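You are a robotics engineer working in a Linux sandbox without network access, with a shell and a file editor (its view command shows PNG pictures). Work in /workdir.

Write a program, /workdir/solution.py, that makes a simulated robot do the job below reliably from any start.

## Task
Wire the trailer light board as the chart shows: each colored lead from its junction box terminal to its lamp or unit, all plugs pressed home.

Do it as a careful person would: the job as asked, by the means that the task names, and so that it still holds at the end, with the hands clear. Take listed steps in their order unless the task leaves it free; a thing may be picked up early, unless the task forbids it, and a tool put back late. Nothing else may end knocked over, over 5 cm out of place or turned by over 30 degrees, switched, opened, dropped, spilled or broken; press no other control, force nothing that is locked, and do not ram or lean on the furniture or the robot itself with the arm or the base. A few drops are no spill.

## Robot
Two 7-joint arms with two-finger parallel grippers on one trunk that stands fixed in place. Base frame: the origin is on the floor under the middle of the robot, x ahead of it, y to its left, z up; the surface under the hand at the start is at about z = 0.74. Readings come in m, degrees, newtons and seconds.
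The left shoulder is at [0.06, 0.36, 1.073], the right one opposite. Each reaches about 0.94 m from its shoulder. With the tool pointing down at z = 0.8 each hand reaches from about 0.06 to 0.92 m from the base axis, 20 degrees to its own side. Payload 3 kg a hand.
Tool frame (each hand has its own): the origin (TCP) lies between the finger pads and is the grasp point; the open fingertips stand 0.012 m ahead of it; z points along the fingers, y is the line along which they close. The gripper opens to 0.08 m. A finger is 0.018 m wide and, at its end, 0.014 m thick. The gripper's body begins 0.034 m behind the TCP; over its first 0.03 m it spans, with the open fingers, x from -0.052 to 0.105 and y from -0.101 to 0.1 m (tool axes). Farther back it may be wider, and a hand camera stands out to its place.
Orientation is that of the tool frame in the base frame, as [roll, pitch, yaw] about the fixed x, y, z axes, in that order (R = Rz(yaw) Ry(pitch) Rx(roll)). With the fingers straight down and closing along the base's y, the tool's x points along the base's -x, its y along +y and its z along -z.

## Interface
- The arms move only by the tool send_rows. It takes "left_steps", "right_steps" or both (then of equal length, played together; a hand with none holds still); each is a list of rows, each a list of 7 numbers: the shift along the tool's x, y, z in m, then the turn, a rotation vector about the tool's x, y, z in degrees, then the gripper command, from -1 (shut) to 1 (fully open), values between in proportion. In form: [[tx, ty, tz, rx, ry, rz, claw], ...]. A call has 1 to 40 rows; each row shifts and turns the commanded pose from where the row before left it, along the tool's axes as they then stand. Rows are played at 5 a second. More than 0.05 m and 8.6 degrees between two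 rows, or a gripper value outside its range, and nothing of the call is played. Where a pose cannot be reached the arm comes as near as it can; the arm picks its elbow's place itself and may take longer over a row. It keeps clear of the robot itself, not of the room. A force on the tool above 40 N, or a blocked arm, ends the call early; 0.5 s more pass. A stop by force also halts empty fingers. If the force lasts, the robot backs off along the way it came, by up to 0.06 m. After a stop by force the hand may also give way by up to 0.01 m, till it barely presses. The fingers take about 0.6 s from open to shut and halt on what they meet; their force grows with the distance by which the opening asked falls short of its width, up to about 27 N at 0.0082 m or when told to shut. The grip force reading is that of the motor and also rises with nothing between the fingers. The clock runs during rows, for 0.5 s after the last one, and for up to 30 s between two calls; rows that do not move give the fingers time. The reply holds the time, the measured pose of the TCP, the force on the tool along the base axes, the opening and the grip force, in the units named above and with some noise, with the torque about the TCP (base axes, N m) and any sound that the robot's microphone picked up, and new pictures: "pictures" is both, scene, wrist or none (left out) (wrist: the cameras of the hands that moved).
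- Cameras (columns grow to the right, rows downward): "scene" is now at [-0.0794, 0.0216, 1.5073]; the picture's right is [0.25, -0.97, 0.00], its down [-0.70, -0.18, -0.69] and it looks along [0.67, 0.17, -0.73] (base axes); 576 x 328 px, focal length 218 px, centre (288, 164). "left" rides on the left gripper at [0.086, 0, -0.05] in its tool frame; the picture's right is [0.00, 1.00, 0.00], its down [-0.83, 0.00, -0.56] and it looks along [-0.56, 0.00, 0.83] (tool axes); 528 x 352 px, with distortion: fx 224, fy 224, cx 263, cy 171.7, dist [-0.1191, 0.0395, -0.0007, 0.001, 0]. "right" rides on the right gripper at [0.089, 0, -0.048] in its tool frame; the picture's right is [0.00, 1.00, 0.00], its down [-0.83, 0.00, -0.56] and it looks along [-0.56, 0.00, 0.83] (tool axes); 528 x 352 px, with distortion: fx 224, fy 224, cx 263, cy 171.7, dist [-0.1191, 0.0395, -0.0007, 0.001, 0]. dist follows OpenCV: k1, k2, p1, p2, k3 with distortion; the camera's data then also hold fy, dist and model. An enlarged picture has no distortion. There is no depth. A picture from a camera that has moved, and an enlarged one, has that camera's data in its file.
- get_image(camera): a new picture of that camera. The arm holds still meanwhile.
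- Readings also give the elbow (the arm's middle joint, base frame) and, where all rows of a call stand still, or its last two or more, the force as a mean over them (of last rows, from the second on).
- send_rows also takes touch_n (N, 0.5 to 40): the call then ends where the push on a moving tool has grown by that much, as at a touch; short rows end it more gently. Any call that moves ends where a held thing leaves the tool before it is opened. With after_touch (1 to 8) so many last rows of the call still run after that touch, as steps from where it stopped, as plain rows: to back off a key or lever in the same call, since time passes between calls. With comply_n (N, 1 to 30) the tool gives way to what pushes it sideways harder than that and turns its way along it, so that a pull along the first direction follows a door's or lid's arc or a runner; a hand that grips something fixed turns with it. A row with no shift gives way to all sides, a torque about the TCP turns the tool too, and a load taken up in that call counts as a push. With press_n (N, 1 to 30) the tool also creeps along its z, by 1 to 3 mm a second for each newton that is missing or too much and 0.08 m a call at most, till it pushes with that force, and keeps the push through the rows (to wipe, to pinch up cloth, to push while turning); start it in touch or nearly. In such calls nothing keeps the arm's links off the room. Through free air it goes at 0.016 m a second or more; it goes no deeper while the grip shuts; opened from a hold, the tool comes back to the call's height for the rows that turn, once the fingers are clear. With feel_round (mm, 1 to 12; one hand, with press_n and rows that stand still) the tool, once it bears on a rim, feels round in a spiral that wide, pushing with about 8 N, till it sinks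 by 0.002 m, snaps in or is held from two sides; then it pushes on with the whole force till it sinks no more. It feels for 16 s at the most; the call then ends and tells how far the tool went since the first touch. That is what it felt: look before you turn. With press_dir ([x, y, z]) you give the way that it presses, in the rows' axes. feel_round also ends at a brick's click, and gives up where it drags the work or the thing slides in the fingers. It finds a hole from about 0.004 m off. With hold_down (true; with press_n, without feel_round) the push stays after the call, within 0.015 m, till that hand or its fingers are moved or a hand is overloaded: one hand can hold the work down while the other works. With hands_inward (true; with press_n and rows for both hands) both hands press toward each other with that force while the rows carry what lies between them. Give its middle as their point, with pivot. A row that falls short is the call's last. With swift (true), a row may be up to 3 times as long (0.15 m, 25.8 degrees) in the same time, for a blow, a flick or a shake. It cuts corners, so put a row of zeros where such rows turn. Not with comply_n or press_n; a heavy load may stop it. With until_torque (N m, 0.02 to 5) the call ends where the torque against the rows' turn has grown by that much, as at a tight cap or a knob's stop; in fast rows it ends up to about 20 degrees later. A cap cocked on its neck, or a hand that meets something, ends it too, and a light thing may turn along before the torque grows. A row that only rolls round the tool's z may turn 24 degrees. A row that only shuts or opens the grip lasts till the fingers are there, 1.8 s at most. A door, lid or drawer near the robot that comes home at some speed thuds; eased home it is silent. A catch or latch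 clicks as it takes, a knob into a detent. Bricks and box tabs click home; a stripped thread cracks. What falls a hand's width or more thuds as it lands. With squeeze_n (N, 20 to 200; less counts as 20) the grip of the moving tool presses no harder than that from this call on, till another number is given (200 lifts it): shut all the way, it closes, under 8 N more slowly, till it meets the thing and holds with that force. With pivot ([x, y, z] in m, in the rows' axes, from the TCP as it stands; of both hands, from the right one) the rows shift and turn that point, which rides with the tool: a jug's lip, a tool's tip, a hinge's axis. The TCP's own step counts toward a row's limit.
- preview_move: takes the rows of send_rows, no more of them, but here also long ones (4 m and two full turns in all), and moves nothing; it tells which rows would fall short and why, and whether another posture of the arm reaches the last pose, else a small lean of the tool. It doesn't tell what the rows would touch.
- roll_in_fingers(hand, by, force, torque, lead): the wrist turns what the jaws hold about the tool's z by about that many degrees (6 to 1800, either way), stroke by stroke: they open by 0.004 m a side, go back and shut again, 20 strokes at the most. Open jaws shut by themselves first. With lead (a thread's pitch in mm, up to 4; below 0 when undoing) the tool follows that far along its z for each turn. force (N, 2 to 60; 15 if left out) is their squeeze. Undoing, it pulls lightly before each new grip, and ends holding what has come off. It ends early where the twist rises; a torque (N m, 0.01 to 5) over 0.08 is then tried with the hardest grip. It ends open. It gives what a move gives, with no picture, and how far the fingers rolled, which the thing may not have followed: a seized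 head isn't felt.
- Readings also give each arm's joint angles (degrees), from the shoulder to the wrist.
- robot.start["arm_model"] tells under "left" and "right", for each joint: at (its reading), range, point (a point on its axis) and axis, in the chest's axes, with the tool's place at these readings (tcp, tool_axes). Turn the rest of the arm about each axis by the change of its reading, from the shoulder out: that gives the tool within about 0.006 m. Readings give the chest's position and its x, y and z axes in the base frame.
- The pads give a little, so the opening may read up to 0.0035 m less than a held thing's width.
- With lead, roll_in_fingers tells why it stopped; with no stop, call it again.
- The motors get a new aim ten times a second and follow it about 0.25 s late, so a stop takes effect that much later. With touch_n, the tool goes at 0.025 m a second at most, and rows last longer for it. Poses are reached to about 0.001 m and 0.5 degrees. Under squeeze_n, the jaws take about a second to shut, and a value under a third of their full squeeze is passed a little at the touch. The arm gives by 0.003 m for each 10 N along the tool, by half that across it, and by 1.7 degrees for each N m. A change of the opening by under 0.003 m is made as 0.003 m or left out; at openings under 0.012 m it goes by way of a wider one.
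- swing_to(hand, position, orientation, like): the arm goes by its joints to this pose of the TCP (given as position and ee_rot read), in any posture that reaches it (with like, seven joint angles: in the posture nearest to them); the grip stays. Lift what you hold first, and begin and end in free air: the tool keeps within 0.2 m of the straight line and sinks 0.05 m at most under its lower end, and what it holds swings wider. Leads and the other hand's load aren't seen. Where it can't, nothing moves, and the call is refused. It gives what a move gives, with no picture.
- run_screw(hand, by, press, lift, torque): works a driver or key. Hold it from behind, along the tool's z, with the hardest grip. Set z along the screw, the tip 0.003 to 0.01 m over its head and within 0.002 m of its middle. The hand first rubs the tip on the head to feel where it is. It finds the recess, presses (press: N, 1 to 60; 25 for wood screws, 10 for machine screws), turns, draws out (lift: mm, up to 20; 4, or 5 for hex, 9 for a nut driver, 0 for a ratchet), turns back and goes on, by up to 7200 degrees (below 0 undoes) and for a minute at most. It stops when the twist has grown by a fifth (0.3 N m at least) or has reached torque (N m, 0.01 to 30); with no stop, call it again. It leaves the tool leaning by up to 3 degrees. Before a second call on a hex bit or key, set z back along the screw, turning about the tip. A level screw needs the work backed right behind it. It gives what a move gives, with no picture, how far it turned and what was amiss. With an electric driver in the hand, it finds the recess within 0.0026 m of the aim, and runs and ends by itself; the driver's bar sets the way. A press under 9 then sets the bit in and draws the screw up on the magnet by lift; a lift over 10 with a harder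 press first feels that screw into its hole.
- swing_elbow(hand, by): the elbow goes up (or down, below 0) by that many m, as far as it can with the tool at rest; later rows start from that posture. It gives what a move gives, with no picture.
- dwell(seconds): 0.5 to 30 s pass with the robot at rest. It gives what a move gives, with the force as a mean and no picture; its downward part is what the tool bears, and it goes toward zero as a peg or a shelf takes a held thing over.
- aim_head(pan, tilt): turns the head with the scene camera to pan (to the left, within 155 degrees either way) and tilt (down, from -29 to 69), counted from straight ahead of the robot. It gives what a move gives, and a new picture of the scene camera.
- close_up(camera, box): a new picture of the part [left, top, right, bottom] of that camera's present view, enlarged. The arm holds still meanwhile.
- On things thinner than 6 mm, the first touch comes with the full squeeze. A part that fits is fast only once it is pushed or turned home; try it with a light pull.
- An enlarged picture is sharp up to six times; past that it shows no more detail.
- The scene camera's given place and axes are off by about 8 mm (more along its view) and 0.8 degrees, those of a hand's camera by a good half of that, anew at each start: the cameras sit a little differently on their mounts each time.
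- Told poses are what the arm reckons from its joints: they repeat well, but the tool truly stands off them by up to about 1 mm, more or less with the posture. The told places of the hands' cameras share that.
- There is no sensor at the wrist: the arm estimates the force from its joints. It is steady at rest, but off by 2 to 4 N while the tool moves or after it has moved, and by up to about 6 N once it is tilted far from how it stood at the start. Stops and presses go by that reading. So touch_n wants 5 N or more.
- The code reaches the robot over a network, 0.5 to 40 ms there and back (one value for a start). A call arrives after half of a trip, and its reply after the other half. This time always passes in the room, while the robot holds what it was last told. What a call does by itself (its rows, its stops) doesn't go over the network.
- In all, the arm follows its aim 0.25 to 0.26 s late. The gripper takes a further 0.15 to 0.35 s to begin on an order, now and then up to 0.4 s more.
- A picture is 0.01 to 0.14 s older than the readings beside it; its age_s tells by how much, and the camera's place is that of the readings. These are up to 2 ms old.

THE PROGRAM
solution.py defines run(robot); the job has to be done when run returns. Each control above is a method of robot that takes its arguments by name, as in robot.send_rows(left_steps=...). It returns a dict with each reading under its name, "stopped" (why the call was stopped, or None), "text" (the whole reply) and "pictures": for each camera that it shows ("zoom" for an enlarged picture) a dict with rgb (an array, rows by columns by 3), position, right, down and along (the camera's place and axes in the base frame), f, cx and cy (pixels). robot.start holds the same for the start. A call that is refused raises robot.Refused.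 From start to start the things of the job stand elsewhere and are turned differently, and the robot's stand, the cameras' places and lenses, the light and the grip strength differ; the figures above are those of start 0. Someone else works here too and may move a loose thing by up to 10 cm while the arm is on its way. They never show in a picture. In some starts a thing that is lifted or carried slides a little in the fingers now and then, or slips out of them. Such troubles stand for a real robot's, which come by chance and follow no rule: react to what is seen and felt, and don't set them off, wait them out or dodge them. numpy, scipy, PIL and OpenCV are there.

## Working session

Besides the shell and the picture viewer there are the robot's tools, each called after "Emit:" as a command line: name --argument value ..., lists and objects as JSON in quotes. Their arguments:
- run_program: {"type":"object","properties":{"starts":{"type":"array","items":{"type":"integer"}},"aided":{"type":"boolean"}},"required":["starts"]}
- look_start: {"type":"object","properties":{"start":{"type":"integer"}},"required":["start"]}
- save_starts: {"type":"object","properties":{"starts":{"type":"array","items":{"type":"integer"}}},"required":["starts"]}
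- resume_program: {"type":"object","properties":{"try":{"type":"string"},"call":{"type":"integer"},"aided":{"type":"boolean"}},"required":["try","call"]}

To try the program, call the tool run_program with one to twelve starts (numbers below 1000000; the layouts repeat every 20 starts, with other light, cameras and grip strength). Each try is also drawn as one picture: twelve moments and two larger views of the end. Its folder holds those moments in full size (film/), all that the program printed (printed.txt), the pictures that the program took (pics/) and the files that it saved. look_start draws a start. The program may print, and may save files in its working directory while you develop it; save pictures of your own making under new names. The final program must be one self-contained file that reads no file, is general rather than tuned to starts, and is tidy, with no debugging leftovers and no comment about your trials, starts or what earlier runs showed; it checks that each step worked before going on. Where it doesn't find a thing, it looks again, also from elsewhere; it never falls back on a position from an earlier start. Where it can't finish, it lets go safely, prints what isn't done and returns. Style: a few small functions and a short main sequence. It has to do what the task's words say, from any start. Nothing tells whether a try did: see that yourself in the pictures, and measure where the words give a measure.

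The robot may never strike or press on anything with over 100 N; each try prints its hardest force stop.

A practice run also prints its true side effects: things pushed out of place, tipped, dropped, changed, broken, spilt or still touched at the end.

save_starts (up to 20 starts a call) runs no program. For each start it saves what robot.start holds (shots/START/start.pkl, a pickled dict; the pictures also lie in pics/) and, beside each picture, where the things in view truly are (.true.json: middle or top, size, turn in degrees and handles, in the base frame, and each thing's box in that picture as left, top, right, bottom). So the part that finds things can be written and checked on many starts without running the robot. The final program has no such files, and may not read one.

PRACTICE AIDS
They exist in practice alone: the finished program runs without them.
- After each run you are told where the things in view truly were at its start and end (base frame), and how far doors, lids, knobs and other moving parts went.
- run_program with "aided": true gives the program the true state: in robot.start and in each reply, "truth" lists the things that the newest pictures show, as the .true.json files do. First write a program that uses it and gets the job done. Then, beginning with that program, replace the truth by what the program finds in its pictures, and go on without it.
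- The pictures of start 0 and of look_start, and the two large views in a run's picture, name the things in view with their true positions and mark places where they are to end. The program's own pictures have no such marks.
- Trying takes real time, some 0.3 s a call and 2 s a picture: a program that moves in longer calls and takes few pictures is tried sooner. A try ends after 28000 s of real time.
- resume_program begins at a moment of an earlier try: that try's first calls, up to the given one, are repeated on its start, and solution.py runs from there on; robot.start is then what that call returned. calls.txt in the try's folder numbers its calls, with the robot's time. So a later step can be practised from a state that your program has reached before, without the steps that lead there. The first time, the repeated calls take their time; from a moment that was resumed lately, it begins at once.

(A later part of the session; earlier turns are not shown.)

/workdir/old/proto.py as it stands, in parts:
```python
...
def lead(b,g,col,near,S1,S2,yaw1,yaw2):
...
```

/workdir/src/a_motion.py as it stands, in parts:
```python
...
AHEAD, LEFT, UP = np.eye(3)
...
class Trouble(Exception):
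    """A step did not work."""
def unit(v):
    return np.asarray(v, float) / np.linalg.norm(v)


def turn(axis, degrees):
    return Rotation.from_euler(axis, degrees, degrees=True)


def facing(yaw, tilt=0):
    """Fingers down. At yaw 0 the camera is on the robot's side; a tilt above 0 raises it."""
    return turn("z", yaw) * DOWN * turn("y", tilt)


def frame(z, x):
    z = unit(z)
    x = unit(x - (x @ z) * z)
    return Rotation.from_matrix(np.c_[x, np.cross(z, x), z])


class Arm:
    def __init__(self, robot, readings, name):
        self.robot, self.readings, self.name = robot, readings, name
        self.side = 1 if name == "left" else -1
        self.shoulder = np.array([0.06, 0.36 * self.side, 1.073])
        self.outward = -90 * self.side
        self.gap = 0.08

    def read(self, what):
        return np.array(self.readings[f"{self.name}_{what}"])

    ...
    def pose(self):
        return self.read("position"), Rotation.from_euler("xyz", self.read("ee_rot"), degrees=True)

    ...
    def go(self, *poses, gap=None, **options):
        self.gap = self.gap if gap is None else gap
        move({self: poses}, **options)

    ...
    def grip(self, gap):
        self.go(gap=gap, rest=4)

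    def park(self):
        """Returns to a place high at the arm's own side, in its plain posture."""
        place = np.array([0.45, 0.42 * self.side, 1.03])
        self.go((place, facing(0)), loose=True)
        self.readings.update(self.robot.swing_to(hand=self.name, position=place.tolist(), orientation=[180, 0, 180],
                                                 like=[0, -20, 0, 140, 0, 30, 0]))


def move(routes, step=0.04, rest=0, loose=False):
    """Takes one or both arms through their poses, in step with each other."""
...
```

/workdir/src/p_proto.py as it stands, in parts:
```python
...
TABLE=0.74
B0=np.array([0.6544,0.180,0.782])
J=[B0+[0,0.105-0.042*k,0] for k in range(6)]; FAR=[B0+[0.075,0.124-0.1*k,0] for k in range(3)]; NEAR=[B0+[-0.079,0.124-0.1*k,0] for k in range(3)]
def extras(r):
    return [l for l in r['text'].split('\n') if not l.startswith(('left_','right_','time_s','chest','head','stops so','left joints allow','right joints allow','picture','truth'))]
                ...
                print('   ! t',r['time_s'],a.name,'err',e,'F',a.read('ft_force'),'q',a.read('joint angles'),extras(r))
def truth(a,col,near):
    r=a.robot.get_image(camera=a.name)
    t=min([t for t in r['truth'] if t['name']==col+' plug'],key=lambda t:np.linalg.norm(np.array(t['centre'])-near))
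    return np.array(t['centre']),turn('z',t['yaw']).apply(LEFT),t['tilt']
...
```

View /workdir/view/a.png

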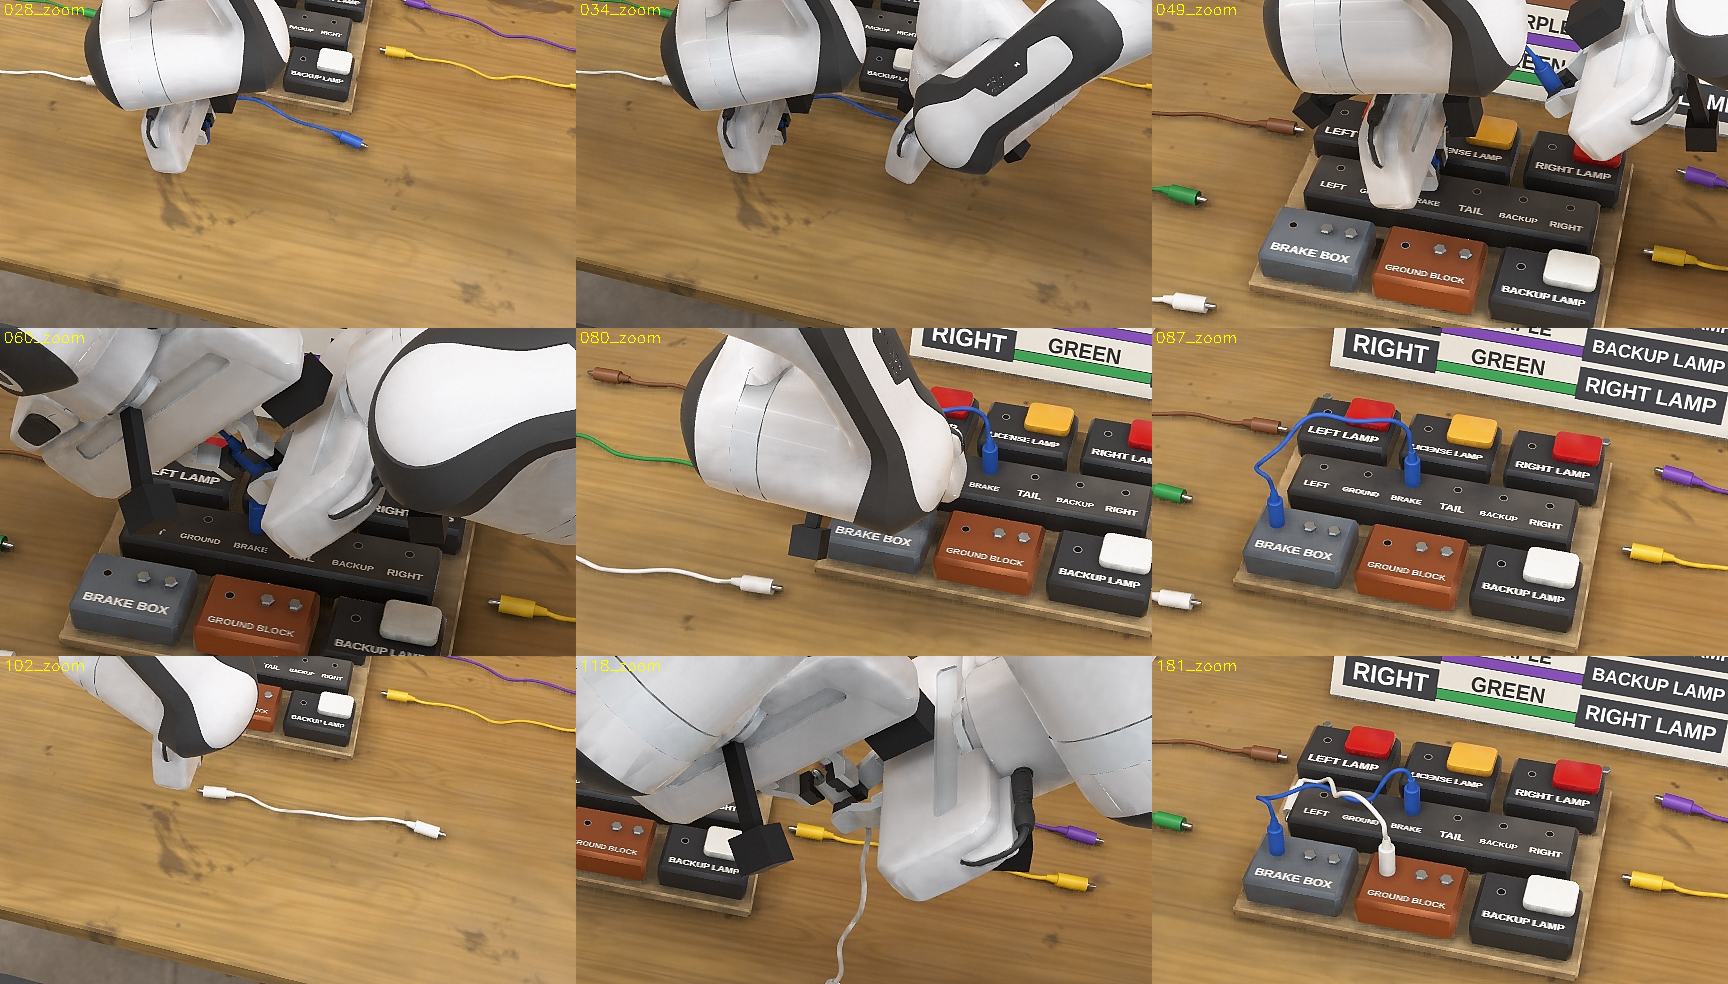

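```bash
cd /workdir; python3 - <<'E'
import pickle,json,numpy as np
s=pickle.load(open('shots/3/start.pkl','rb'))
print([k for k in s]); 
for j in s['arm_model']['left']['joints'] if 'joints' in s['arm_model']['left'] else [s['arm_model']['left']]: print(j)
for k,v in s['pictures']['left'].items():
    if k!='rgb': print(k,v)
print(open('runs/011_start0/pics/039_zoom.json').read()); print(open('runs/011_start0/pics/038_left.json').read())
for n in range(0,20,3):
    s=pickle.load(open(f'shots/{n}/start.pkl','rb')); print(n,s['left_position'],s['right_position'],s['chest position'],s['head pan, tilt'],s['pictures']['left']['f'],s['pictures']['right']['f'],s['pictures']['scene']['f'],s['pictures']['scene']['rgb'].shape)
E
grep -n "snap" runs/011_start0/calls.txt | head -3; sed -n 40,50p runs/011_start0/calls.txt | cut -c1-200
```

```text
['stopped', 'text', 'time_s', 'left_position', 'left_ee_rot', 'left_ft_force', 'left_wrist_torque', 'left_opening', 'left_grip_force', 'left_joint angles', 'left_elbow', 'right_position', 'right_ee_rot', 'right_ft_force', 'right_wrist_torque', 'right_opening', 'right_grip_force', 'right_joint angles', 'right_elbow', 'chest position', 'chest axes', 'head pan, tilt', 'pictures', 'arm_model']
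{'at': [6.01, -1.97, 2.54, 120.85, 0.09, 61.12, 8.49], 'range': [[-164.0, 164.0], [-99.0, 99.0], [-164.0, 164.0], [6.0, 174.0], [-164.0, 164.0], [-33.0, 179.0], [-209.0, 119.0]], 'point': [[0.06, 0.36, 0.0], [0.06, 0.36, 0.0], [0.0492, 0.3611, 0.3158], [0.1307, 0.3489, 0.3186], [0.5027, 0.2932, 0.2054], [0.5027, 0.2932, 0.2054], [0.5897, 0.2802, 0.0984]], 'axis': [[0.0, 0.0, -1.0], [0.1047, 0.9945, 0.0], [0.0342, -0.0036, -0.9994], [0.1486, 0.9889, 0.0015], [-0.866, 0.1294, 0.483], [0.1478, 0.989, 0.0001], [0.0001, -0.0001, 1.0]], 'slides': [False, False, False, False, False, False, False], 'tcp': [0.5897, 0.2802, -0.0016], 'tool_axes': [[-1.0, 0.0002, 0.0001], [0.0002, 1.0, 0.0001], [-0.0001, 0.0001, -1.0]]}
position [0.5042 0.2797 1.1207]
right [ 7.e-04  1.e+00 -4.e-04]
down [ 8.265e-01 -3.000e-04  5.630e-01]
along [ 5.630e-01 -7.000e-04 -8.265e-01]
f 224.0
cx 263.0
cy 171.7
fy 224.0
dist [-0.1191  0.0395 -0.0007  0.001   0.    ]
model radial
age_s 0.036
{"position": [0.6533, 0.2961, 0.8644], "right": [1.0, -0.0003, 0.0005], "down": [-0.0005, -0.6903, 0.7235], "along": [0.0, -0.7235, -0.6903], "f": 647.4, "cx": 264.1, "cy": 122.0, "age_s": 0.026}
{"position": [0.6533, 0.2961, 0.8644], "right": [1.0, -0.0003, 0.0005], "down": [-0.0005, -0.6903, 0.7235], "along": [0.0001, -0.7235, -0.6903], "f": 224.0, "cx": 263.0, "cy": 171.7, "fy": 224.0, "dist": [-0.1191, 0.0395, -0.0007, 0.001, 0], "model": "radial", "age_s": 0.039}
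0 [0.5672, 0.3608, 0.9979] [0.6733, -0.0459, 1.0403] [-0.0002, 0.0001, 1.073] [14.3, 46.5] 224.0 224.0 218.4 (328, 576, 3)
3 [0.5897, 0.2802, 1.0714] [0.5238, -0.191, 1.0253] [0.0001, 0.0, 1.0729] [3.2, 49.2] 224.0 224.0 246.9 (328, 576, 3)
6 [0.5282, 0.2371, 1.0065] [0.5118, -0.219, 1.0892] [0.0001, -0.0001, 1.0731] [2.8, 47.1] 224.0 224.0 216.8 (328, 576, 3)
9 [0.5058, 0.2685, 1.023] [0.6689, -0.1681, 1.0814] [0.0001, -0.0002, 1.073] [7.3, 48.6] 224.0 224.0 223.7 (328, 576, 3)
12 [0.4849, 0.2188, 1.0382] [0.5797, -0.1664, 1.0917] [-0.0001, -0.0001, 1.073] [4.2, 49.3] 224.0 224.0 255.2 (328, 576, 3)
15 [0.5257, 0.2328, 1.0841] [0.6637, -0.2197, 1.0938] [-0.0, -0.0, 1.0728] [7.8, 50.5] 224.0 224.0 211.5 (328, 576, 3)
18 [0.5296, 0.3947, 1.0219] [0.6773, -0.0479, 1.0467] [-0.0001, -0.0001, 1.073] [12.0, 49.0] 224.0 224.0 245.9 (328, 576, 3)
40 62.5 s send_rows
41 63.8 s send_rows
42 63.9 s get_image
43 65.4 s send_rows
44 66.9 s send_rows
45 70.4 s send_rows
46 72.7 s send_rows
47 74.6 s send_rows
48 74.6 s close_up
49 76.4 s send_rows
50 78.3 s send_rows
```

```bash
cd /workdir; cat > src/b_see.py <<'E'

# The board: socket tops in its own frame, and the chart as (terminal, lamp or unit) for each lead.
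SOCKETS = {
    "LEFT": (0, 0.105), "GROUND": (0, 0.063), "BRAKE": (0, 0.021),
    "TAIL": (0, -0.021), "BACKUP": (0, -0.063), "RIGHT": (0, -0.105),
    "LEFT LAMP": (0.075, 0.124), "LICENSE LAMP": (0.075, 0.024), "RIGHT LAMP": (0.075, -0.076),
    "BRAKE BOX": (-0.079, 0.124), "GROUND BLOCK": (-0.079, 0.024), "BACKUP LAMP": (-0.079, -0.076),
}
CHART = {
    "blue": ("BRAKE", "BRAKE BOX"), "white": ("GROUND", "GROUND BLOCK"), "brown": ("TAIL", "LICENSE LAMP"),
    "purple": ("BACKUP", "BACKUP LAMP"), "green": ("RIGHT", "RIGHT LAMP"), "yellow": ("LEFT", "LEFT LAMP"),
}
BOARD_HEIGHT = 0.042
CAMERA_PLACE, CAMERA_AXES = np.array([0.087, 0, -0.049]), np.array([[0, 1, 0], [-0.827, 0, -0.562], [-0.562, 0, 0.827]])


class View:
    """A picture without distortion, its camera corrected by an offset (shift, rotation vector)."""

    def __init__(self, picture, offset=np.zeros(6)):
        self.picture, self.rgb = picture, np.float32(picture["rgb"])
        axes = np.array([picture["right"], picture["down"], picture["along"]])
        self.position = picture["position"] + offset[:3] @ axes
        self.axes = Rotation.from_rotvec(offset[3:]).as_matrix() @ axes

    def project(self, points):
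        q = (points - self.position) @ self.axes.T
        return q[..., :2] / q[..., 2:] * self.picture["f"] + [self.picture["cx"], self.picture["cy"]]

    def sample(self, points):
        uv = np.float32(self.project(points))
        return cv2.remap(self.rgb, uv, None, cv2.INTER_LINEAR, borderValue=(np.nan,) * 3)


def grid(centre, half, pitch):
    """Points of a level square; rows run along x and columns along y."""
    ticks = np.arange(-round(half / pitch), round(half / pitch) + 1) * pitch
    return centre + ticks[:, None, None] * AHEAD + ticks[None, :, None] * LEFT


def look(arm, point, radius):
    """An enlarged picture of what lies within the radius of the point, by the hand's camera."""
    p, rot = arm.pose
    q = CAMERA_AXES @ (rot.inv().apply(point - p) - CAMERA_PLACE)
    size, xy = np.array([528, 352]), q[:2] / q[2]
    half = size * np.clip(224 * radius / q[2] / 352, 0.1, 0.5)
    middle = np.clip(size / 2 + 224 * xy / (1 + 0.1 * xy @ xy), half, size - half)
    box = np.r_[middle - half, middle + half].round().astype(int).tolist()
    return View(arm.robot.close_up(camera=arm.name, box=box)["pictures"]["zoom"], arm.camera_offset)


def aim_camera(arm, target, rot, distance):
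    place = target - rot.apply(CAMERA_PLACE + distance * CAMERA_AXES[2])
    arm.go((place, rot), rest=2, loose=True)


def spot_board(view):
    """The board's rough place in a wide view: a patch of its outline that is cooler than the wood round it."""
    points = grid(np.array([0.65, 0.1, 0.782]), 0.5, 0.004)
    rgb = view.sample(points)
    warmth = (rgb[..., 0] - rgb[..., 2]) / (rgb.sum(2) + 30)
    x, y, _ = grid(np.zeros(3), 0.172, 0.004).transpose(2, 0, 1)
    wood = ~((abs(y) < 0.14) & (x < 0.095) & (x > -0.14) & ~((abs(y) < 0.05) & (x < -0.058)))
    fit = cv2.matchTemplate(np.nan_to_num(warmth, nan=np.nanmedian(warmth)), np.float32(wood[:-10]),
                            cv2.TM_CCOEFF_NORMED)
    row, column = np.unravel_index(fit.argmax(), fit.shape)
    return points[row + 43, column + 43]


def find_holes(view, centre, half):
    """Places near the centre, at its height, that look like a socket: a dark hole in a bright ring."""
    points = grid(centre, half, 0.0004)
    grey = np.nan_to_num(view.sample(points).min(2))
    radius = np.linalg.norm(grid(np.zeros(3), 0.0052, 0.0004), axis=2)
    ring, hole = np.exp(-((radius - 0.0034) / 0.0006) ** 2), 1 / (1 + np.exp((radius - 0.0028) / 0.0002))
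    fit = np.pad(np.max([cv2.matchTemplate(grey, np.float32(ring * brightness - hole), cv2.TM_CCOEFF_NORMED)
                         for brightness in (0.3, 1.5, 6)], axis=0), 13)
    found = []
    for r, c in np.argwhere((fit == ndimage.maximum_filter(fit, 15)) & (fit > 0.68)):
        nudge = [(a - d) / (a - 2 * b + d) / 2 for a, b, d in (fit[r - 1:r + 2, c], fit[r, c - 1:c + 2])]
        found.append(points[r, c] + 0.0004 * np.r_[nudge, 0])
    return np.reshape(found, (-1, 3))


def socket_places(board):
    """All sockets of a board given as x, y, z and yaw."""
    return board[:3] + turn("z", board[3]).apply([(*xy, 0) for xy in SOCKETS.values()])


def match_sockets(holes, board):
    """Pairs (socket number, hole) for the placing of the board, near the given one, that explains most holes."""
    best = []
    for yaw in range(-30, 31, 2):
        gaps = holes[None] - socket_places(np.r_[board[:3], board[3] + yaw])[:, None]
        for shift in gaps[np.linalg.norm(gaps, axis=2) < 0.07]:
            pairs = np.argwhere(np.linalg.norm(gaps - shift, axis=2) < 0.006)
            if len(pairs) > len(best):
                best = [(number, holes[hole]) for number, hole in pairs]
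    return best if len(best) >= 7 else []


def survey(arm, board):
    """Views the sockets from several sides. Gives the board's pose and corrects the hand's camera."""
    sightings, centre = [], board[:3] - 0.01 * AHEAD
    for yaw, tilt, distance in ((0, 0, 0.27), (-0.4, -10, 0.27), (0.2, -22, 0.27), (0.5, 12, 0.25), (1, 0, 0.23)):
        aim_camera(arm, centre, facing(yaw * arm.outward, tilt), distance)
        view = look(arm, centre, 0.125)
        pairs = match_sockets(find_holes(view, centre, 0.2), board)
        if pairs:
            sightings.append((view.picture, [n for n, _ in pairs], view.project(np.array([h for _, h in pairs]))))
    if len(sightings) < 3:
        raise Trouble("the board's sockets were not found")

    def misses(x):
        return np.concatenate([(View(picture, x[4:]).project(socket_places(x[:4])[numbers]) - seen).ravel()
                               for picture, numbers, seen in sightings] + [x[4:7] * 50])

    fit = least_squares(misses, np.r_[board, arm.camera_offset], loss="soft_l1", f_scale=0.3, x_scale="jac")
    arm.camera_offset = fit.x[4:]
    return fit.x[:4]

E
python3 - <<'E'
s=open('src/a_motion.py').read()
s=s.replace("        self.gap = 0.08\n","        self.gap, self.camera_offset = 0.08, np.zeros(6)\n")
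open('src/a_motion.py','w').write(s)
E
cat src/a_motion.py src/b_see.py > lib.py
cat > t_survey.py <<'E'
from lib import *
import pickle,time
np.set_printoptions(precision=4, suppress=True, linewidth=150)
for s in range(20):
    print(s,spot_board(View(pickle.load(open(f'shots/{s}/start.pkl','rb'))['pictures']['scene'])),end='; ')
D=pickle.load(open('runs/005_start0/survey.pkl','rb'))
b=np.array([0.65,0.19,0.782,0])
for h,_,c in D:
    t=time.time(); v=View(c); H=find_holes(v,b[:3],0.2); t1=time.time(); m=match_sockets(H,b); print(h,len(H),[int(n) for n,_ in m],round(t1-t,2),round(time.time()-t1,2))
E
python3 t_survey.py
```

```text
0 [0.65  0.196 0.782]; 1 [ 0.634 -0.02   0.782]; 2 [0.698 0.024 0.782]; 3 [0.622 0.028 0.782]; 4 [0.622 0.076 0.782]; 5 [0.622 0.144 0.782]; 6 [0.65  0.024 0.782]; 7 [0.65  0.088 0.782]; 8 [0.618 0.076 0.782]; 9 [0.654 0.132 0.782]; 10 [0.682 0.056 0.782]; 11 [0.758 0.176 0.782]; 12 [0.614 0.08  0.782]; 13 [0.67  0.188 0.782]; 14 [ 0.618 -0.004  0.782]; 15 [0.634 0.032 0.782]; 16 [0.682 0.044 0.782]; 17 [0.73  0.128 0.782]; 18 [0.634 0.172 0.782]; 19 [0.622 0.092 0.782]; left 12 [0, 1, 2, 3, 4, 5, 7, 8, 9, 10, 11] 0.29 0.01
left 13 [0, 1, 2, 3, 4, 5, 7, 8, 9, 10, 11] 0.23 0.01
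left 13 [0, 1, 2, 3, 4, 5, 7, 8, 9, 10, 11] 0.28 0.02
left 12 [0, 1, 2, 3, 4, 5, 7, 8, 10, 11] 0.28 0.02
left 11 [1, 2, 3, 4, 5, 7, 8, 10] 0.25 0.01
left 9 [0, 1, 2, 3, 4, 5, 10, 11] 0.26 0.01
right 12 [0, 1, 2, 3, 4, 5, 7, 8, 9, 10, 11] 0.21 0.01
right 14 [0, 1, 2, 3, 4, 5, 6, 7, 8, 9, 10, 11] 0.2 0.01
right 11 [0, 1, 2, 3, 4, 5, 7, 8, 10, 11] 0.2 0.01
right 11 [0, 1, 2, 3, 4, 5, 7, 8, 10, 11] 0.23 0.01
right 13 [0, 1, 2, 3, 4, 5, 6, 7, 8, 11] 0.19 0.01
right 9 [0, 1, 2, 3, 4, 9, 10, 11] 0.23 0.01
```

```bash
cd /workdir; df -h . | tail -1; python3 - <<'E'
s=open('src/p_proto.py').read()
head=s[:s.index('def truth(')].replace("B0=np.array([0.6544,0.180,0.782])\n","").replace("J=[B0+[0,0.105-0.042*k,0] for k in range(6)]; FAR=[B0+[0.075,0.124-0.1*k,0] for k in range(3)]; NEAR=[B0+[-0.079,0.124-0.1*k,0] for k in range(3)]\n","")
body='''
import pickle
LOG=[]; KNOWN={}
def shot(a,tag,point,radius,**info):
    p,rot=a.pose
    class Spy:
        def close_up(s,**k):
            s.r=real.close_up(**k); return s.r
    real=a.robot; spy=a.robot=Spy()
    v=look(a,np.array(point),radius); a.robot=real
    pic=dict(v.picture); pic['rgb']=cv2.imencode('.png',np.array(pic['rgb']))[1]
    T=spy.r.get('truth',[])
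    LOG.append(dict(tag=tag,arm=a.name,pic=pic,offset=a.camera_offset,p=p,rot=rot.as_matrix(),truth=T,point=np.array(point),**info))
    return T
def tplug(T,col,near):
    t=min([t for t in T if t['name']==col+' plug'],key=lambda t:np.linalg.norm(np.array(t['centre'])-near))
    return np.array(t['centre']),turn('z',t['yaw']).apply(LEFT),t['tilt']
def scene(a,pt,half):
    c=a.robot.start['pictures']['scene']
    d=np.array(pt)-c['position']; z=d@c['along']
    u=c['cx']+c['f']*(d@c['right'])/z; v=c['cy']+c['f']*(d@c['down'])/z; w=c['f']*half/z
    H,W=c['rgb'].shape[:2]
    a.robot.close_up(camera='scene',box=[int(max(0,u-w)),int(max(0,v-w*H/W)),int(min(W,u+w)),int(min(H,v+w*H/W))])
def scan(a,centre):
    aim_camera(a,centre,facing(0,12),0.47)
    for dx in (-0.14,0.14):
        for dy in (-0.16,0.16):
            for t in shot(a,'scan',centre+[dx,dy,0],0.135,centre=centre):
                if t['name'].endswith('plug'): KNOWN.setdefault(t['name'][:-5],{})[tuple(t['centre'])]=t
def pick(a,col,c,d):
    R=frame(-UP,d); p=c+0.013*d; p[2]=0.7537
    a.go((p+0.08*UP,R),gap=0.034,rest=2)
    c,e,tilt=tplug(shot(a,'near',c,0.055,col=col),col,c); d=e*np.sign(e@d)
    print('pick',a.name,col,c,d,tilt,'q',a.read('joint angles')); R=frame(-UP,d); p=c+0.013*d; p[2]=0.7537
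    a.go((p+0.02*UP,R),(p,R),step=0.02,rest=1)
    a.grip(0)
    if not a.holds: raise Trouble('missed')
LEAN=12
def presenting(g): return facing(g.outward,-45)
def hand_over(g,i,col):
    pg,Rg=g.pose; d=Rg.apply([1,0,0]); tip=pg+Rg.apply([0.011,0,0.0067])
    shot(g,'side',tip-0.015*d,0.03,col=col)
    Ri=frame(d,-AHEAD)*turn('y',-LEAN); pi=tip-0.032*d-Ri.apply([0,0,0.005])
    i.go((pi+Ri.apply([0.05,0,-0.07]),Ri),gap=0.036,rest=2)
    shot(i,'meet',tip-0.024*d,0.04,col=col)
    i.go((pi+Ri.apply([0.04,0,-0.008]),Ri),(pi,Ri),step=0.015,rest=1)
    i.grip(0); print('   taken',i.read('opening'),i.read('ft_force'),g.read('ft_force'),'qi',i.read('joint angles'),'qg',g.read('joint angles'))
    g.grip(0.034)
    g.go((pg+Rg.apply([0.02,0,-0.05]),Rg),(pg+[0,0.2*g.side,0.08],facing(g.outward,-20)))
def lay(a,R,x,y,z):
    s=a.side
    a.go((np.array([x,y-0.30*s,1.02]),R))
    a.go((np.array([x,y-0.26*s,0.95]),R),(np.array([x,y-0.12*s,z+0.03]),R),(np.array([x,y,z]),R),step=0.025)
def insert(i,col,S,R):
    off=-R.apply([0,0,0.005])+0.032*UP
    i.go((S+off+0.015*UP,R),step=0.025,rest=2)
    T=shot(i,'held',S+0.028*UP,0.033,col=col,S=S); c,_,tilt=tplug(T,col,i.pose[0])
    print('   above: centre off',c-S-0.039*UP,'tilt',tilt,'tcp off',i.pose[0]-S-off-0.015*UP,'q',i.read('joint angles'))
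    f0=i.read('ft_force'); way=unit(R.apply(UP)-UP)
    i.go((S+off+0.001*UP,R),rest=2)
    snapped=False
    for target in (16,20,26,32,32,32):
        f=(i.read('ft_force')-f0)[2]
        i.shift(way*max(target-f,3)/3200+(-0.003*UP if target==16 else 0),step=0.004,rest=2,loose=True)
        print('     push',i.pose[0]-S-off,i.read('ft_force')-f0)
        if 'snap' in i.readings['text']: snapped=True; break
    for k in range(2): i.shift(-way*((i.read('ft_force')-f0)[2]-2)/3200,rest=2,loose=True)
    print('     eased',i.pose[0]-S-off,i.read('ft_force')-f0,'SNAP' if snapped else 'NO SNAP')
    i.grip(0.026); i.shift(0.1*UP,step=0.025,rest=1)
    print('   after',tplug(shot(i,'after',S+0.02*UP,0.05,col=col,S=S),col,S),S)
def wire(i,g,col,S1,S2,c,d,B0):
    xs=B0[0]-0.255; s=i.side
    if np.sign(c[1]-B0[1])==s:
        i.go((np.r_[c[:2],1.0],frame(-UP,d)),loose=True)
        pick(i,col,c,d); i.shift([-0.02,0,0.29],loose=True); i.go((np.array([xs,i.pose[0][1],1.04]),i.pose[1]))
        R=facing(i.outward); lay(i,R,xs,0.2*s,0.756); i.grip(0.034); i.shift(0.1*UP)
        i.park(); c,d=np.array([xs,-0.075*s,0.747]),-s*LEFT
    g.go((np.r_[c[:2],1.0],frame(-UP,d)),loose=True)
    pick(g,col,c,d); g.shift([-0.02,0,0.29],loose=True)
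    g.go((np.array([xs,g.pose[0][1],1.04]),g.pose[1]),(np.array([xs,-0.06*s,1.02]),presenting(g)),rest=1)
    hand_over(g,i,col)
    R=facing(i.outward,-LEAN)
    g.go((np.array([xs,-0.36*s,1.0]),facing(g.outward)))
    lay(i,R,xs,0.24*s,0.80)
    c=np.array([xs,0.03*s,0.747]); aim_camera(g,c,facing(g.outward),0.25)
    c,d,tilt=tplug(shot(g,'laid',c,0.1,col=col),col,c); d*=-np.sign(d[1]*s); print('   laid',c,d,tilt,'from',c-i.pose[0])
    pick(g,col,c,d)
    rel=np.array([0,-0.12*s,0.03]); pi=i.pose[0]
    up=np.r_[pi[:2],0.93]; over=np.r_[S1[:2],0.93]
    move({i:[(up,R),(over,R),(S1+0.06*UP,R)],g:[(up+rel,presenting(g)),(over+rel,presenting(g)),(S1+[0,-0.11*s,0.13],presenting(g))]},step=0.03)
    insert(i,col,S1,R)
    H=S1+[-0.08,-0.03*s,0.135]
    i.go((S1+[-0.1,0.13*s,0.2],R))
    g.go((H,presenting(g)),step=0.025,rest=1)
    hand_over(g,i,col)
    g.park()
    R=facing(0,-LEAN)
    i.go((np.r_[(S1[:2]+S2[:2])/2,0.92],R),(S2+0.09*UP,R),step=0.025)
    insert(i,col,S2,R)
    i.park()
    scene(i,B0+[-0.02,0,0.02],0.22)
def run(robot):
    readings=dict(robot.start); L,Rr=Arm(robot,readings,'left'),Arm(robot,readings,'right')
    try:
        L.park(); Rr.park()
        b0=np.r_[spot_board(View(robot.close_up(camera='scene',box=[0,0,576,328])['pictures']['zoom'])),0]; print(b0); bs=[]
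        for a in (L,Rr):
            bs.append(survey(a,b0)); print(a.name,bs[-1],a.camera_offset)
            scan(a,np.r_[bs[-1][:2]+[0,0.33*a.side],0.747]); a.park()
        board=np.mean(bs,0); S=dict(zip(SOCKETS,socket_places(board)))
        for col,(n1,n2) in CHART.items():
            P=sorted(KNOWN[col],key=lambda c:abs(c[1]-board[1])); c=np.array(P[-1]); d=turn('z',KNOWN[col][P[-1]]['yaw']).apply(LEFT); d*=np.sign(d[1]*(c[1]-board[1]))
            i=min((L,Rr),key=lambda a:np.linalg.norm((S[n2]-a.shoulder)[:2])); g=L if i is Rr else Rr
            print('==',col,i.name,len(P),readings['time_s'])
            wire(i,g,col,S[n1],S[n2],c,d,board[:3])
    finally:
        pickle.dump(LOG,open('log.pkl','wb'))
'''
open('src/p_proto.py','w').write(head+body)
E
cat src/a_motion.py src/b_see.py src/p_proto.py > solution.py; python3 -c "import solution"
```

```text
/dev/vda        252G  1.5G   80G   2% /
```

Emit:
run_program --starts '[0,2]' --aided true

```text
start 0: the program crashed; ended at 508 s after 319 calls; force stops 0; side effects: none; picture: runs/012_start0/film.png
truly, at the start (base frame, m): yellow lead middle [0.65, -0.148, 0.743]; yellow plug middle [0.653, -0.017, 0.747], turned 2.0 degrees; yellow plug middle [0.647, -0.278, 0.747], turned 175.0 degrees; white lead middle [0.493, 0.504, 0.743]; white plug middle [0.486, 0.635, 0.747], turned 4.0 degrees; white plug middle [0.499, 0.373, 0.747], turned -178.0 degrees; blue lead middle [0.525, -0.095, 0.743]; blue plug middle [0.496, 0.032, 0.747], turned 16.0 degrees; blue plug middle [0.555, -0.222, 0.747], turned -170.0 degrees; brown lead middle [0.734, 0.503, 0.743]; brown plug middle [0.732, 0.633, 0.747], turned 1.0 degrees; brown plug middle [0.734, 0.372, 0.747], turned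 180.0 degrees; purple lead middle [0.739, -0.164, 0.743]; purple plug middle [0.762, -0.035, 0.747], turned -7.0 degrees; purple plug middle [0.717, -0.293, 0.747], turned 167.0 degrees; green lead middle [0.633, 0.559, 0.743]
truly, at the end (base frame, m): yellow lead middle [0.65, -0.148, 0.743]; yellow plug middle [0.653, -0.017, 0.747], turned 2.0 degrees; yellow plug middle [0.647, -0.278, 0.747], turned 175.0 degrees; white lead middle [0.636, 0.214, 0.852]; white plug middle [0.577, 0.203, 0.801], turned 133.0 degrees; white plug middle [0.655, 0.243, 0.797], turned -172.0 degrees; blue lead middle [0.625, 0.275, 0.823]; blue plug middle [0.576, 0.304, 0.797], turned 120.0 degrees; blue plug middle [0.655, 0.202, 0.796], turned 174.0 degrees; brown lead middle [0.699, 0.213, 0.842]; brown plug middle [0.731, 0.204, 0.797], turned 49.0 degrees; brown plug middle [0.655, 0.159, 0.797], turned -97.0 degrees; purple lead middle [0.631, 0.108, 0.867]; purple plug middle [0.578, 0.104, 0.8], turned 116.0 degrees; purple plug middle [0.655, 0.117, 0.797], turned -179.0 degrees; green lead middle [0.633, 0.559, 0.743]
 [  8.   38.   13.3 108.6   6.9  30.2 -77.4] []
     eased [ 0.0009 -0.0027 -0.0123] [-2.3 -0.3  5.8] SNAP
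   ! t 462.9 left err [-0.0006  0.0009 -0.0031] F [ 0.5  1.7 -2.6] q [  6.3  27.   15.  109.7   7.6  40.1 -76.1] []
   after (array([0.655, 0.116, 0.797]), array([ 0.0175, -0.9998,  0.    ]), 3) [0.6547 0.117  0.7818]
   taken 0.0132 [-1.6  1.1  3.3] [ 3.9 -1.5  0.8] qi [  4.2  11.7  17.9 132.   82.   31.5 -45.8] qg [-21.7  54.2  62.1 115.2 -15.8  14.3 -56.9]
   above: centre off [ 0.0012 -0.0007  0.0002] tilt 2 tcp off [ 0.0004 -0.001   0.0002] q [ 36.7  24.5  -9.7 129.1  -5.8  16.1  33.6]
   ! t 492.1 left err [ 0.0001 -0.0006  0.0031] F [-2.2 -0.8  8.9] q [ 36.3  27.2  -9.3 128.7  -5.6  13.7  33.6] []
     push [ 0.0002 -0.     -0.0033] [-1.1 -1.1  7.4]
   ! t 493.2 left err [ 0.0008 -0.0005  0.0028] F [-4.1  1.3 15.1] q [ 36.3  27.5  -9.4 128.4  -5.6  13.6  33.6] []
     push [ 0.0014 -0.0005 -0.0044] [-3.   1.  13.6]
   ! t 494.3 left err [0.0002 0.     0.0036] F [-5.3  1.5 20.7] q [ 36.4  27.6  -9.4 128.3  -5.6  13.5  33.6] []
     push [ 0.002  -0.0005 -0.0047] [-4.2  1.2 19.2]
   ! t 495.6 left err [0.0009 0.0004 0.0012] F [-2.4  3.4 23.6] q [ 36.5  28.2  -9.7 128.2  -5.7  12.9  33.8] []
     push [ 0.0033 -0.0001 -0.0075] [-1.3  3.1 22.1]
   ! t 496.7 left err [-0.0001 -0.0002  0.003 ] F [-4.6  4.  29.1] q [ 36.4  28.2  -9.6 128.1  -5.7  12.9  33.7] []
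     push [ 0.0035 -0.0003 -0.0076] [-3.5  3.7 27.6]
   ! t 497.8 left err [ 0.0006  0.0004 -0.0031] F [-2.2  3.9 24.8] q [ 36.3  28.9  -9.5 127.9  -5.6  12.3  33.7] []
     push [ 0.0042  0.0001 -0.0121] [-1.1  3.6 23.3]
   ! t 498.9 left err [ 0.0007  0.     -0.0066] F [ 4.1  0.6 10.1] q [ 36.4  28.8  -9.6 128.   -5.7  12.3  33.8] []
     eased [ 0.0041  0.0002 -0.0121] [ 6.6 -0.7  4.2] NO SNAP
   ! t 503.5 left err [-0.0015  0.0005 -0.003 ] F [ 0.2 -0.5  1.3] q [ 37.   15.5 -10.1 129.2  -6.5  25.2  33. ] []
   after (array([0.578, 0.104, 0.8  ]), array([-0.8988, -0.4384,  0.    ]), 4) [0.5758 0.1037 0.7818]
Traceback (most recent call last):
  File "solution.py", line 363, in run
    P=sorted(KNOWN[col],key=lambda c:abs(c[1]-board[1])); c=np.array(P[-1]); d=turn('z',KNOWN[col][P[-1]]['yaw']).apply(LEFT); d*=np.sign(d[1]*(c[1]-board[1]))
             ~~~~~^^^^^
KeyError: 'green'

start 2: the program crashed; ended at 499 s after 295 calls; force stops 0; side effects: tl purple lead a is still touched; tl purple lead b is still touched; picture: runs/012_start2/film.png
truly, at the start (base frame, m): yellow lead middle [0.694, -0.332, 0.743]; yellow plug middle [0.693, -0.201, 0.747], turned 4.0 degrees; yellow plug middle [0.696, -0.463, 0.747], turned 177.0 degrees; white lead middle [0.614, 0.376, 0.743]; white plug middle [0.61, 0.507, 0.747], turned 2.0 degrees; white plug middle [0.617, 0.245, 0.747], turned -179.0 degrees; blue lead middle [0.546, -0.272, 0.743]; blue plug middle [0.51, -0.147, 0.747], turned 19.0 degrees; blue plug middle [0.582, -0.398, 0.747], turned -166.0 degrees; brown lead middle [0.783, 0.402, 0.743]; brown plug middle [0.809, 0.53, 0.747], turned -11.0 degrees; brown plug middle [0.757, 0.274, 0.747], turned 168.0 degrees; purple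 lead middle [0.756, -0.321, 0.743]; purple plug middle [0.728, -0.194, 0.747], turned 15.0 degrees; purple plug middle [0.785, -0.449, 0.747], turned -171.0 degrees; green lead middle [0.558, 0.384, 0.743]
truly, at the end (base frame, m): yellow lead middle [0.694, -0.332, 0.743]; yellow plug middle [0.693, -0.201, 0.747], turned 4.0 degrees; white lead middle [0.689, 0.064, 0.853]; white plug middle [0.628, 0.054, 0.802], turned 125.0 degrees; white plug middle [0.705, 0.093, 0.797], turned -173.0 degrees; blue lead middle [0.673, 0.128, 0.791]; blue plug middle [0.605, 0.192, 0.749], turned -64.0 degrees; blue plug middle [0.704, 0.052, 0.797], turned 178.0 degrees; brown lead middle [0.75, 0.063, 0.841]; brown plug middle [0.782, 0.055, 0.802], turned 135.0 degrees; brown plug middle [0.705, 0.009, 0.797], turned -166.0 degrees; purple lead middle [0.505, -0.159, 0.804]; purple plug middle [0.449, -0.235, 0.794], turned 3.0 degrees; purple plug middle [0.522, -0.057, 0.754], turned 62.0 degrees; green lead middle [0.558, 0.384, 0.743]; green plug middle [0.551, 0.515, 0.747], turned 4.0 degrees
 0.0005 -0.0002  0.0037] F [-4.7  2.6 15.9] q [ 33.4  57.7 -13.6  72.5   9.3  40.1  20.4] []
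     push [ 0.0025 -0.0001 -0.0075] [-5.6  3.4 15. ]
   ! t 408.2 left err [0.0007 0.0002 0.005 ] F [-5.7  3.2 22.3] q [ 33.4  58.  -13.6  72.2   9.3  39.8  20.5] []
     push [ 0.0038  0.0001 -0.0078] [-6.6  4.  21.4]
   ! t 409.4 left err [ 0.0006 -0.0003  0.0026] F [-8.1  4.8 27.3] q [ 33.3  58.2 -13.6  72.    9.2  39.8  20.5] []
     push [ 0.0047 -0.0002 -0.0085] [-9.   5.6 26.4]
   ! t 410.5 left err [0.0001 0.     0.0016] F [-8.3  5.4 29.1] q [ 33.3  58.2 -13.6  71.9   9.2  39.7  20.5] []
     push [ 0.005  -0.0002 -0.0086] [-9.2  6.2 28.2]
   ! t 411.6 left err [ 0.0009  0.     -0.0081] F [-0.5  2.3 16.3] q [ 33.4  58.1 -13.6  72.2   9.2  39.5  20.5] []
   ! t 412.7 left err [ 0.0004  0.     -0.0042] F [2.5 0.8 9.8] q [ 33.4  58.  -13.6  72.3   9.2  39.4  20.5] []
     eased [ 0.005  -0.0002 -0.0086] [1.6 1.6 8.9] NO SNAP
   ! t 416.4 left err [-0.0021  0.     -0.0054] F [ 0.2 -0.2  1.2] q [ 34.1  48.6 -14.4  74.5   7.7  47.   20.6] []
   after (array([0.782, 0.055, 0.802]), array([-0.7193, -0.6947,  0.    ]), 7) [0.7804 0.0535 0.7826]
== purple right 2 421.3
pick right purple [ 0.785 -0.449  0.747] [ 0.1564 -0.9877  0.    ] 90 q [ -11.1   49.8    4.1   78.9   -3.8   51.3 -104.8]
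   ! t 439.9 right err [-0.0033 -0.0006  0.0005] F [-0.4 -0.2  1.2] q [ 12.8  15.   39.6 110.7 -10.8  58.3 -32.9] []
pick left purple [0.483 0.071 0.747] [ 0.8746  0.4848 -0.    ] 90 q [ 20.9  14.7  12.7 142.   -7.9  23.9 -49.4]
   taken 0.0131 [-1.5 -0.3 -1. ] [ 1.2 -0.1  1.8] qi [ 34.8  -4.3  12.5 138.   83.3  19.1 -22.5] qg [   8.1  -11.3   20.8  144.6   70.    45.4 -113.1]
   laid [ 0.513 -0.047  0.753] [-0.8746  0.4848  0.    ] 64 from [ 0.0633  0.1927 -0.047 ]
pick left purple [ 0.513 -0.047  0.753] [-0.8746  0.4848  0.    ] 64 q [ 19.   31.1  23.3 116.4 -20.5  36.5  26.9]
Traceback (most recent call last):
  File "solution.py", line 366, in run
    wire(i,g,col,S[n1],S[n2],c,d,board[:3])
    ~~~~^^^^^^^^^^^^^^^^^^^^^^^^^^^^^^^^^^^
  File "solution.py", line 338, in wire
    pick(g,col,c,d)
    ~~~~^^^^^^^^^^^
  File "solution.py", line 288, in pick
    if not a.holds: raise Trouble('missed')
                    ^^^^^^^^^^^^^^^^^^^^^^^
<run_path>.Trouble: missed
```

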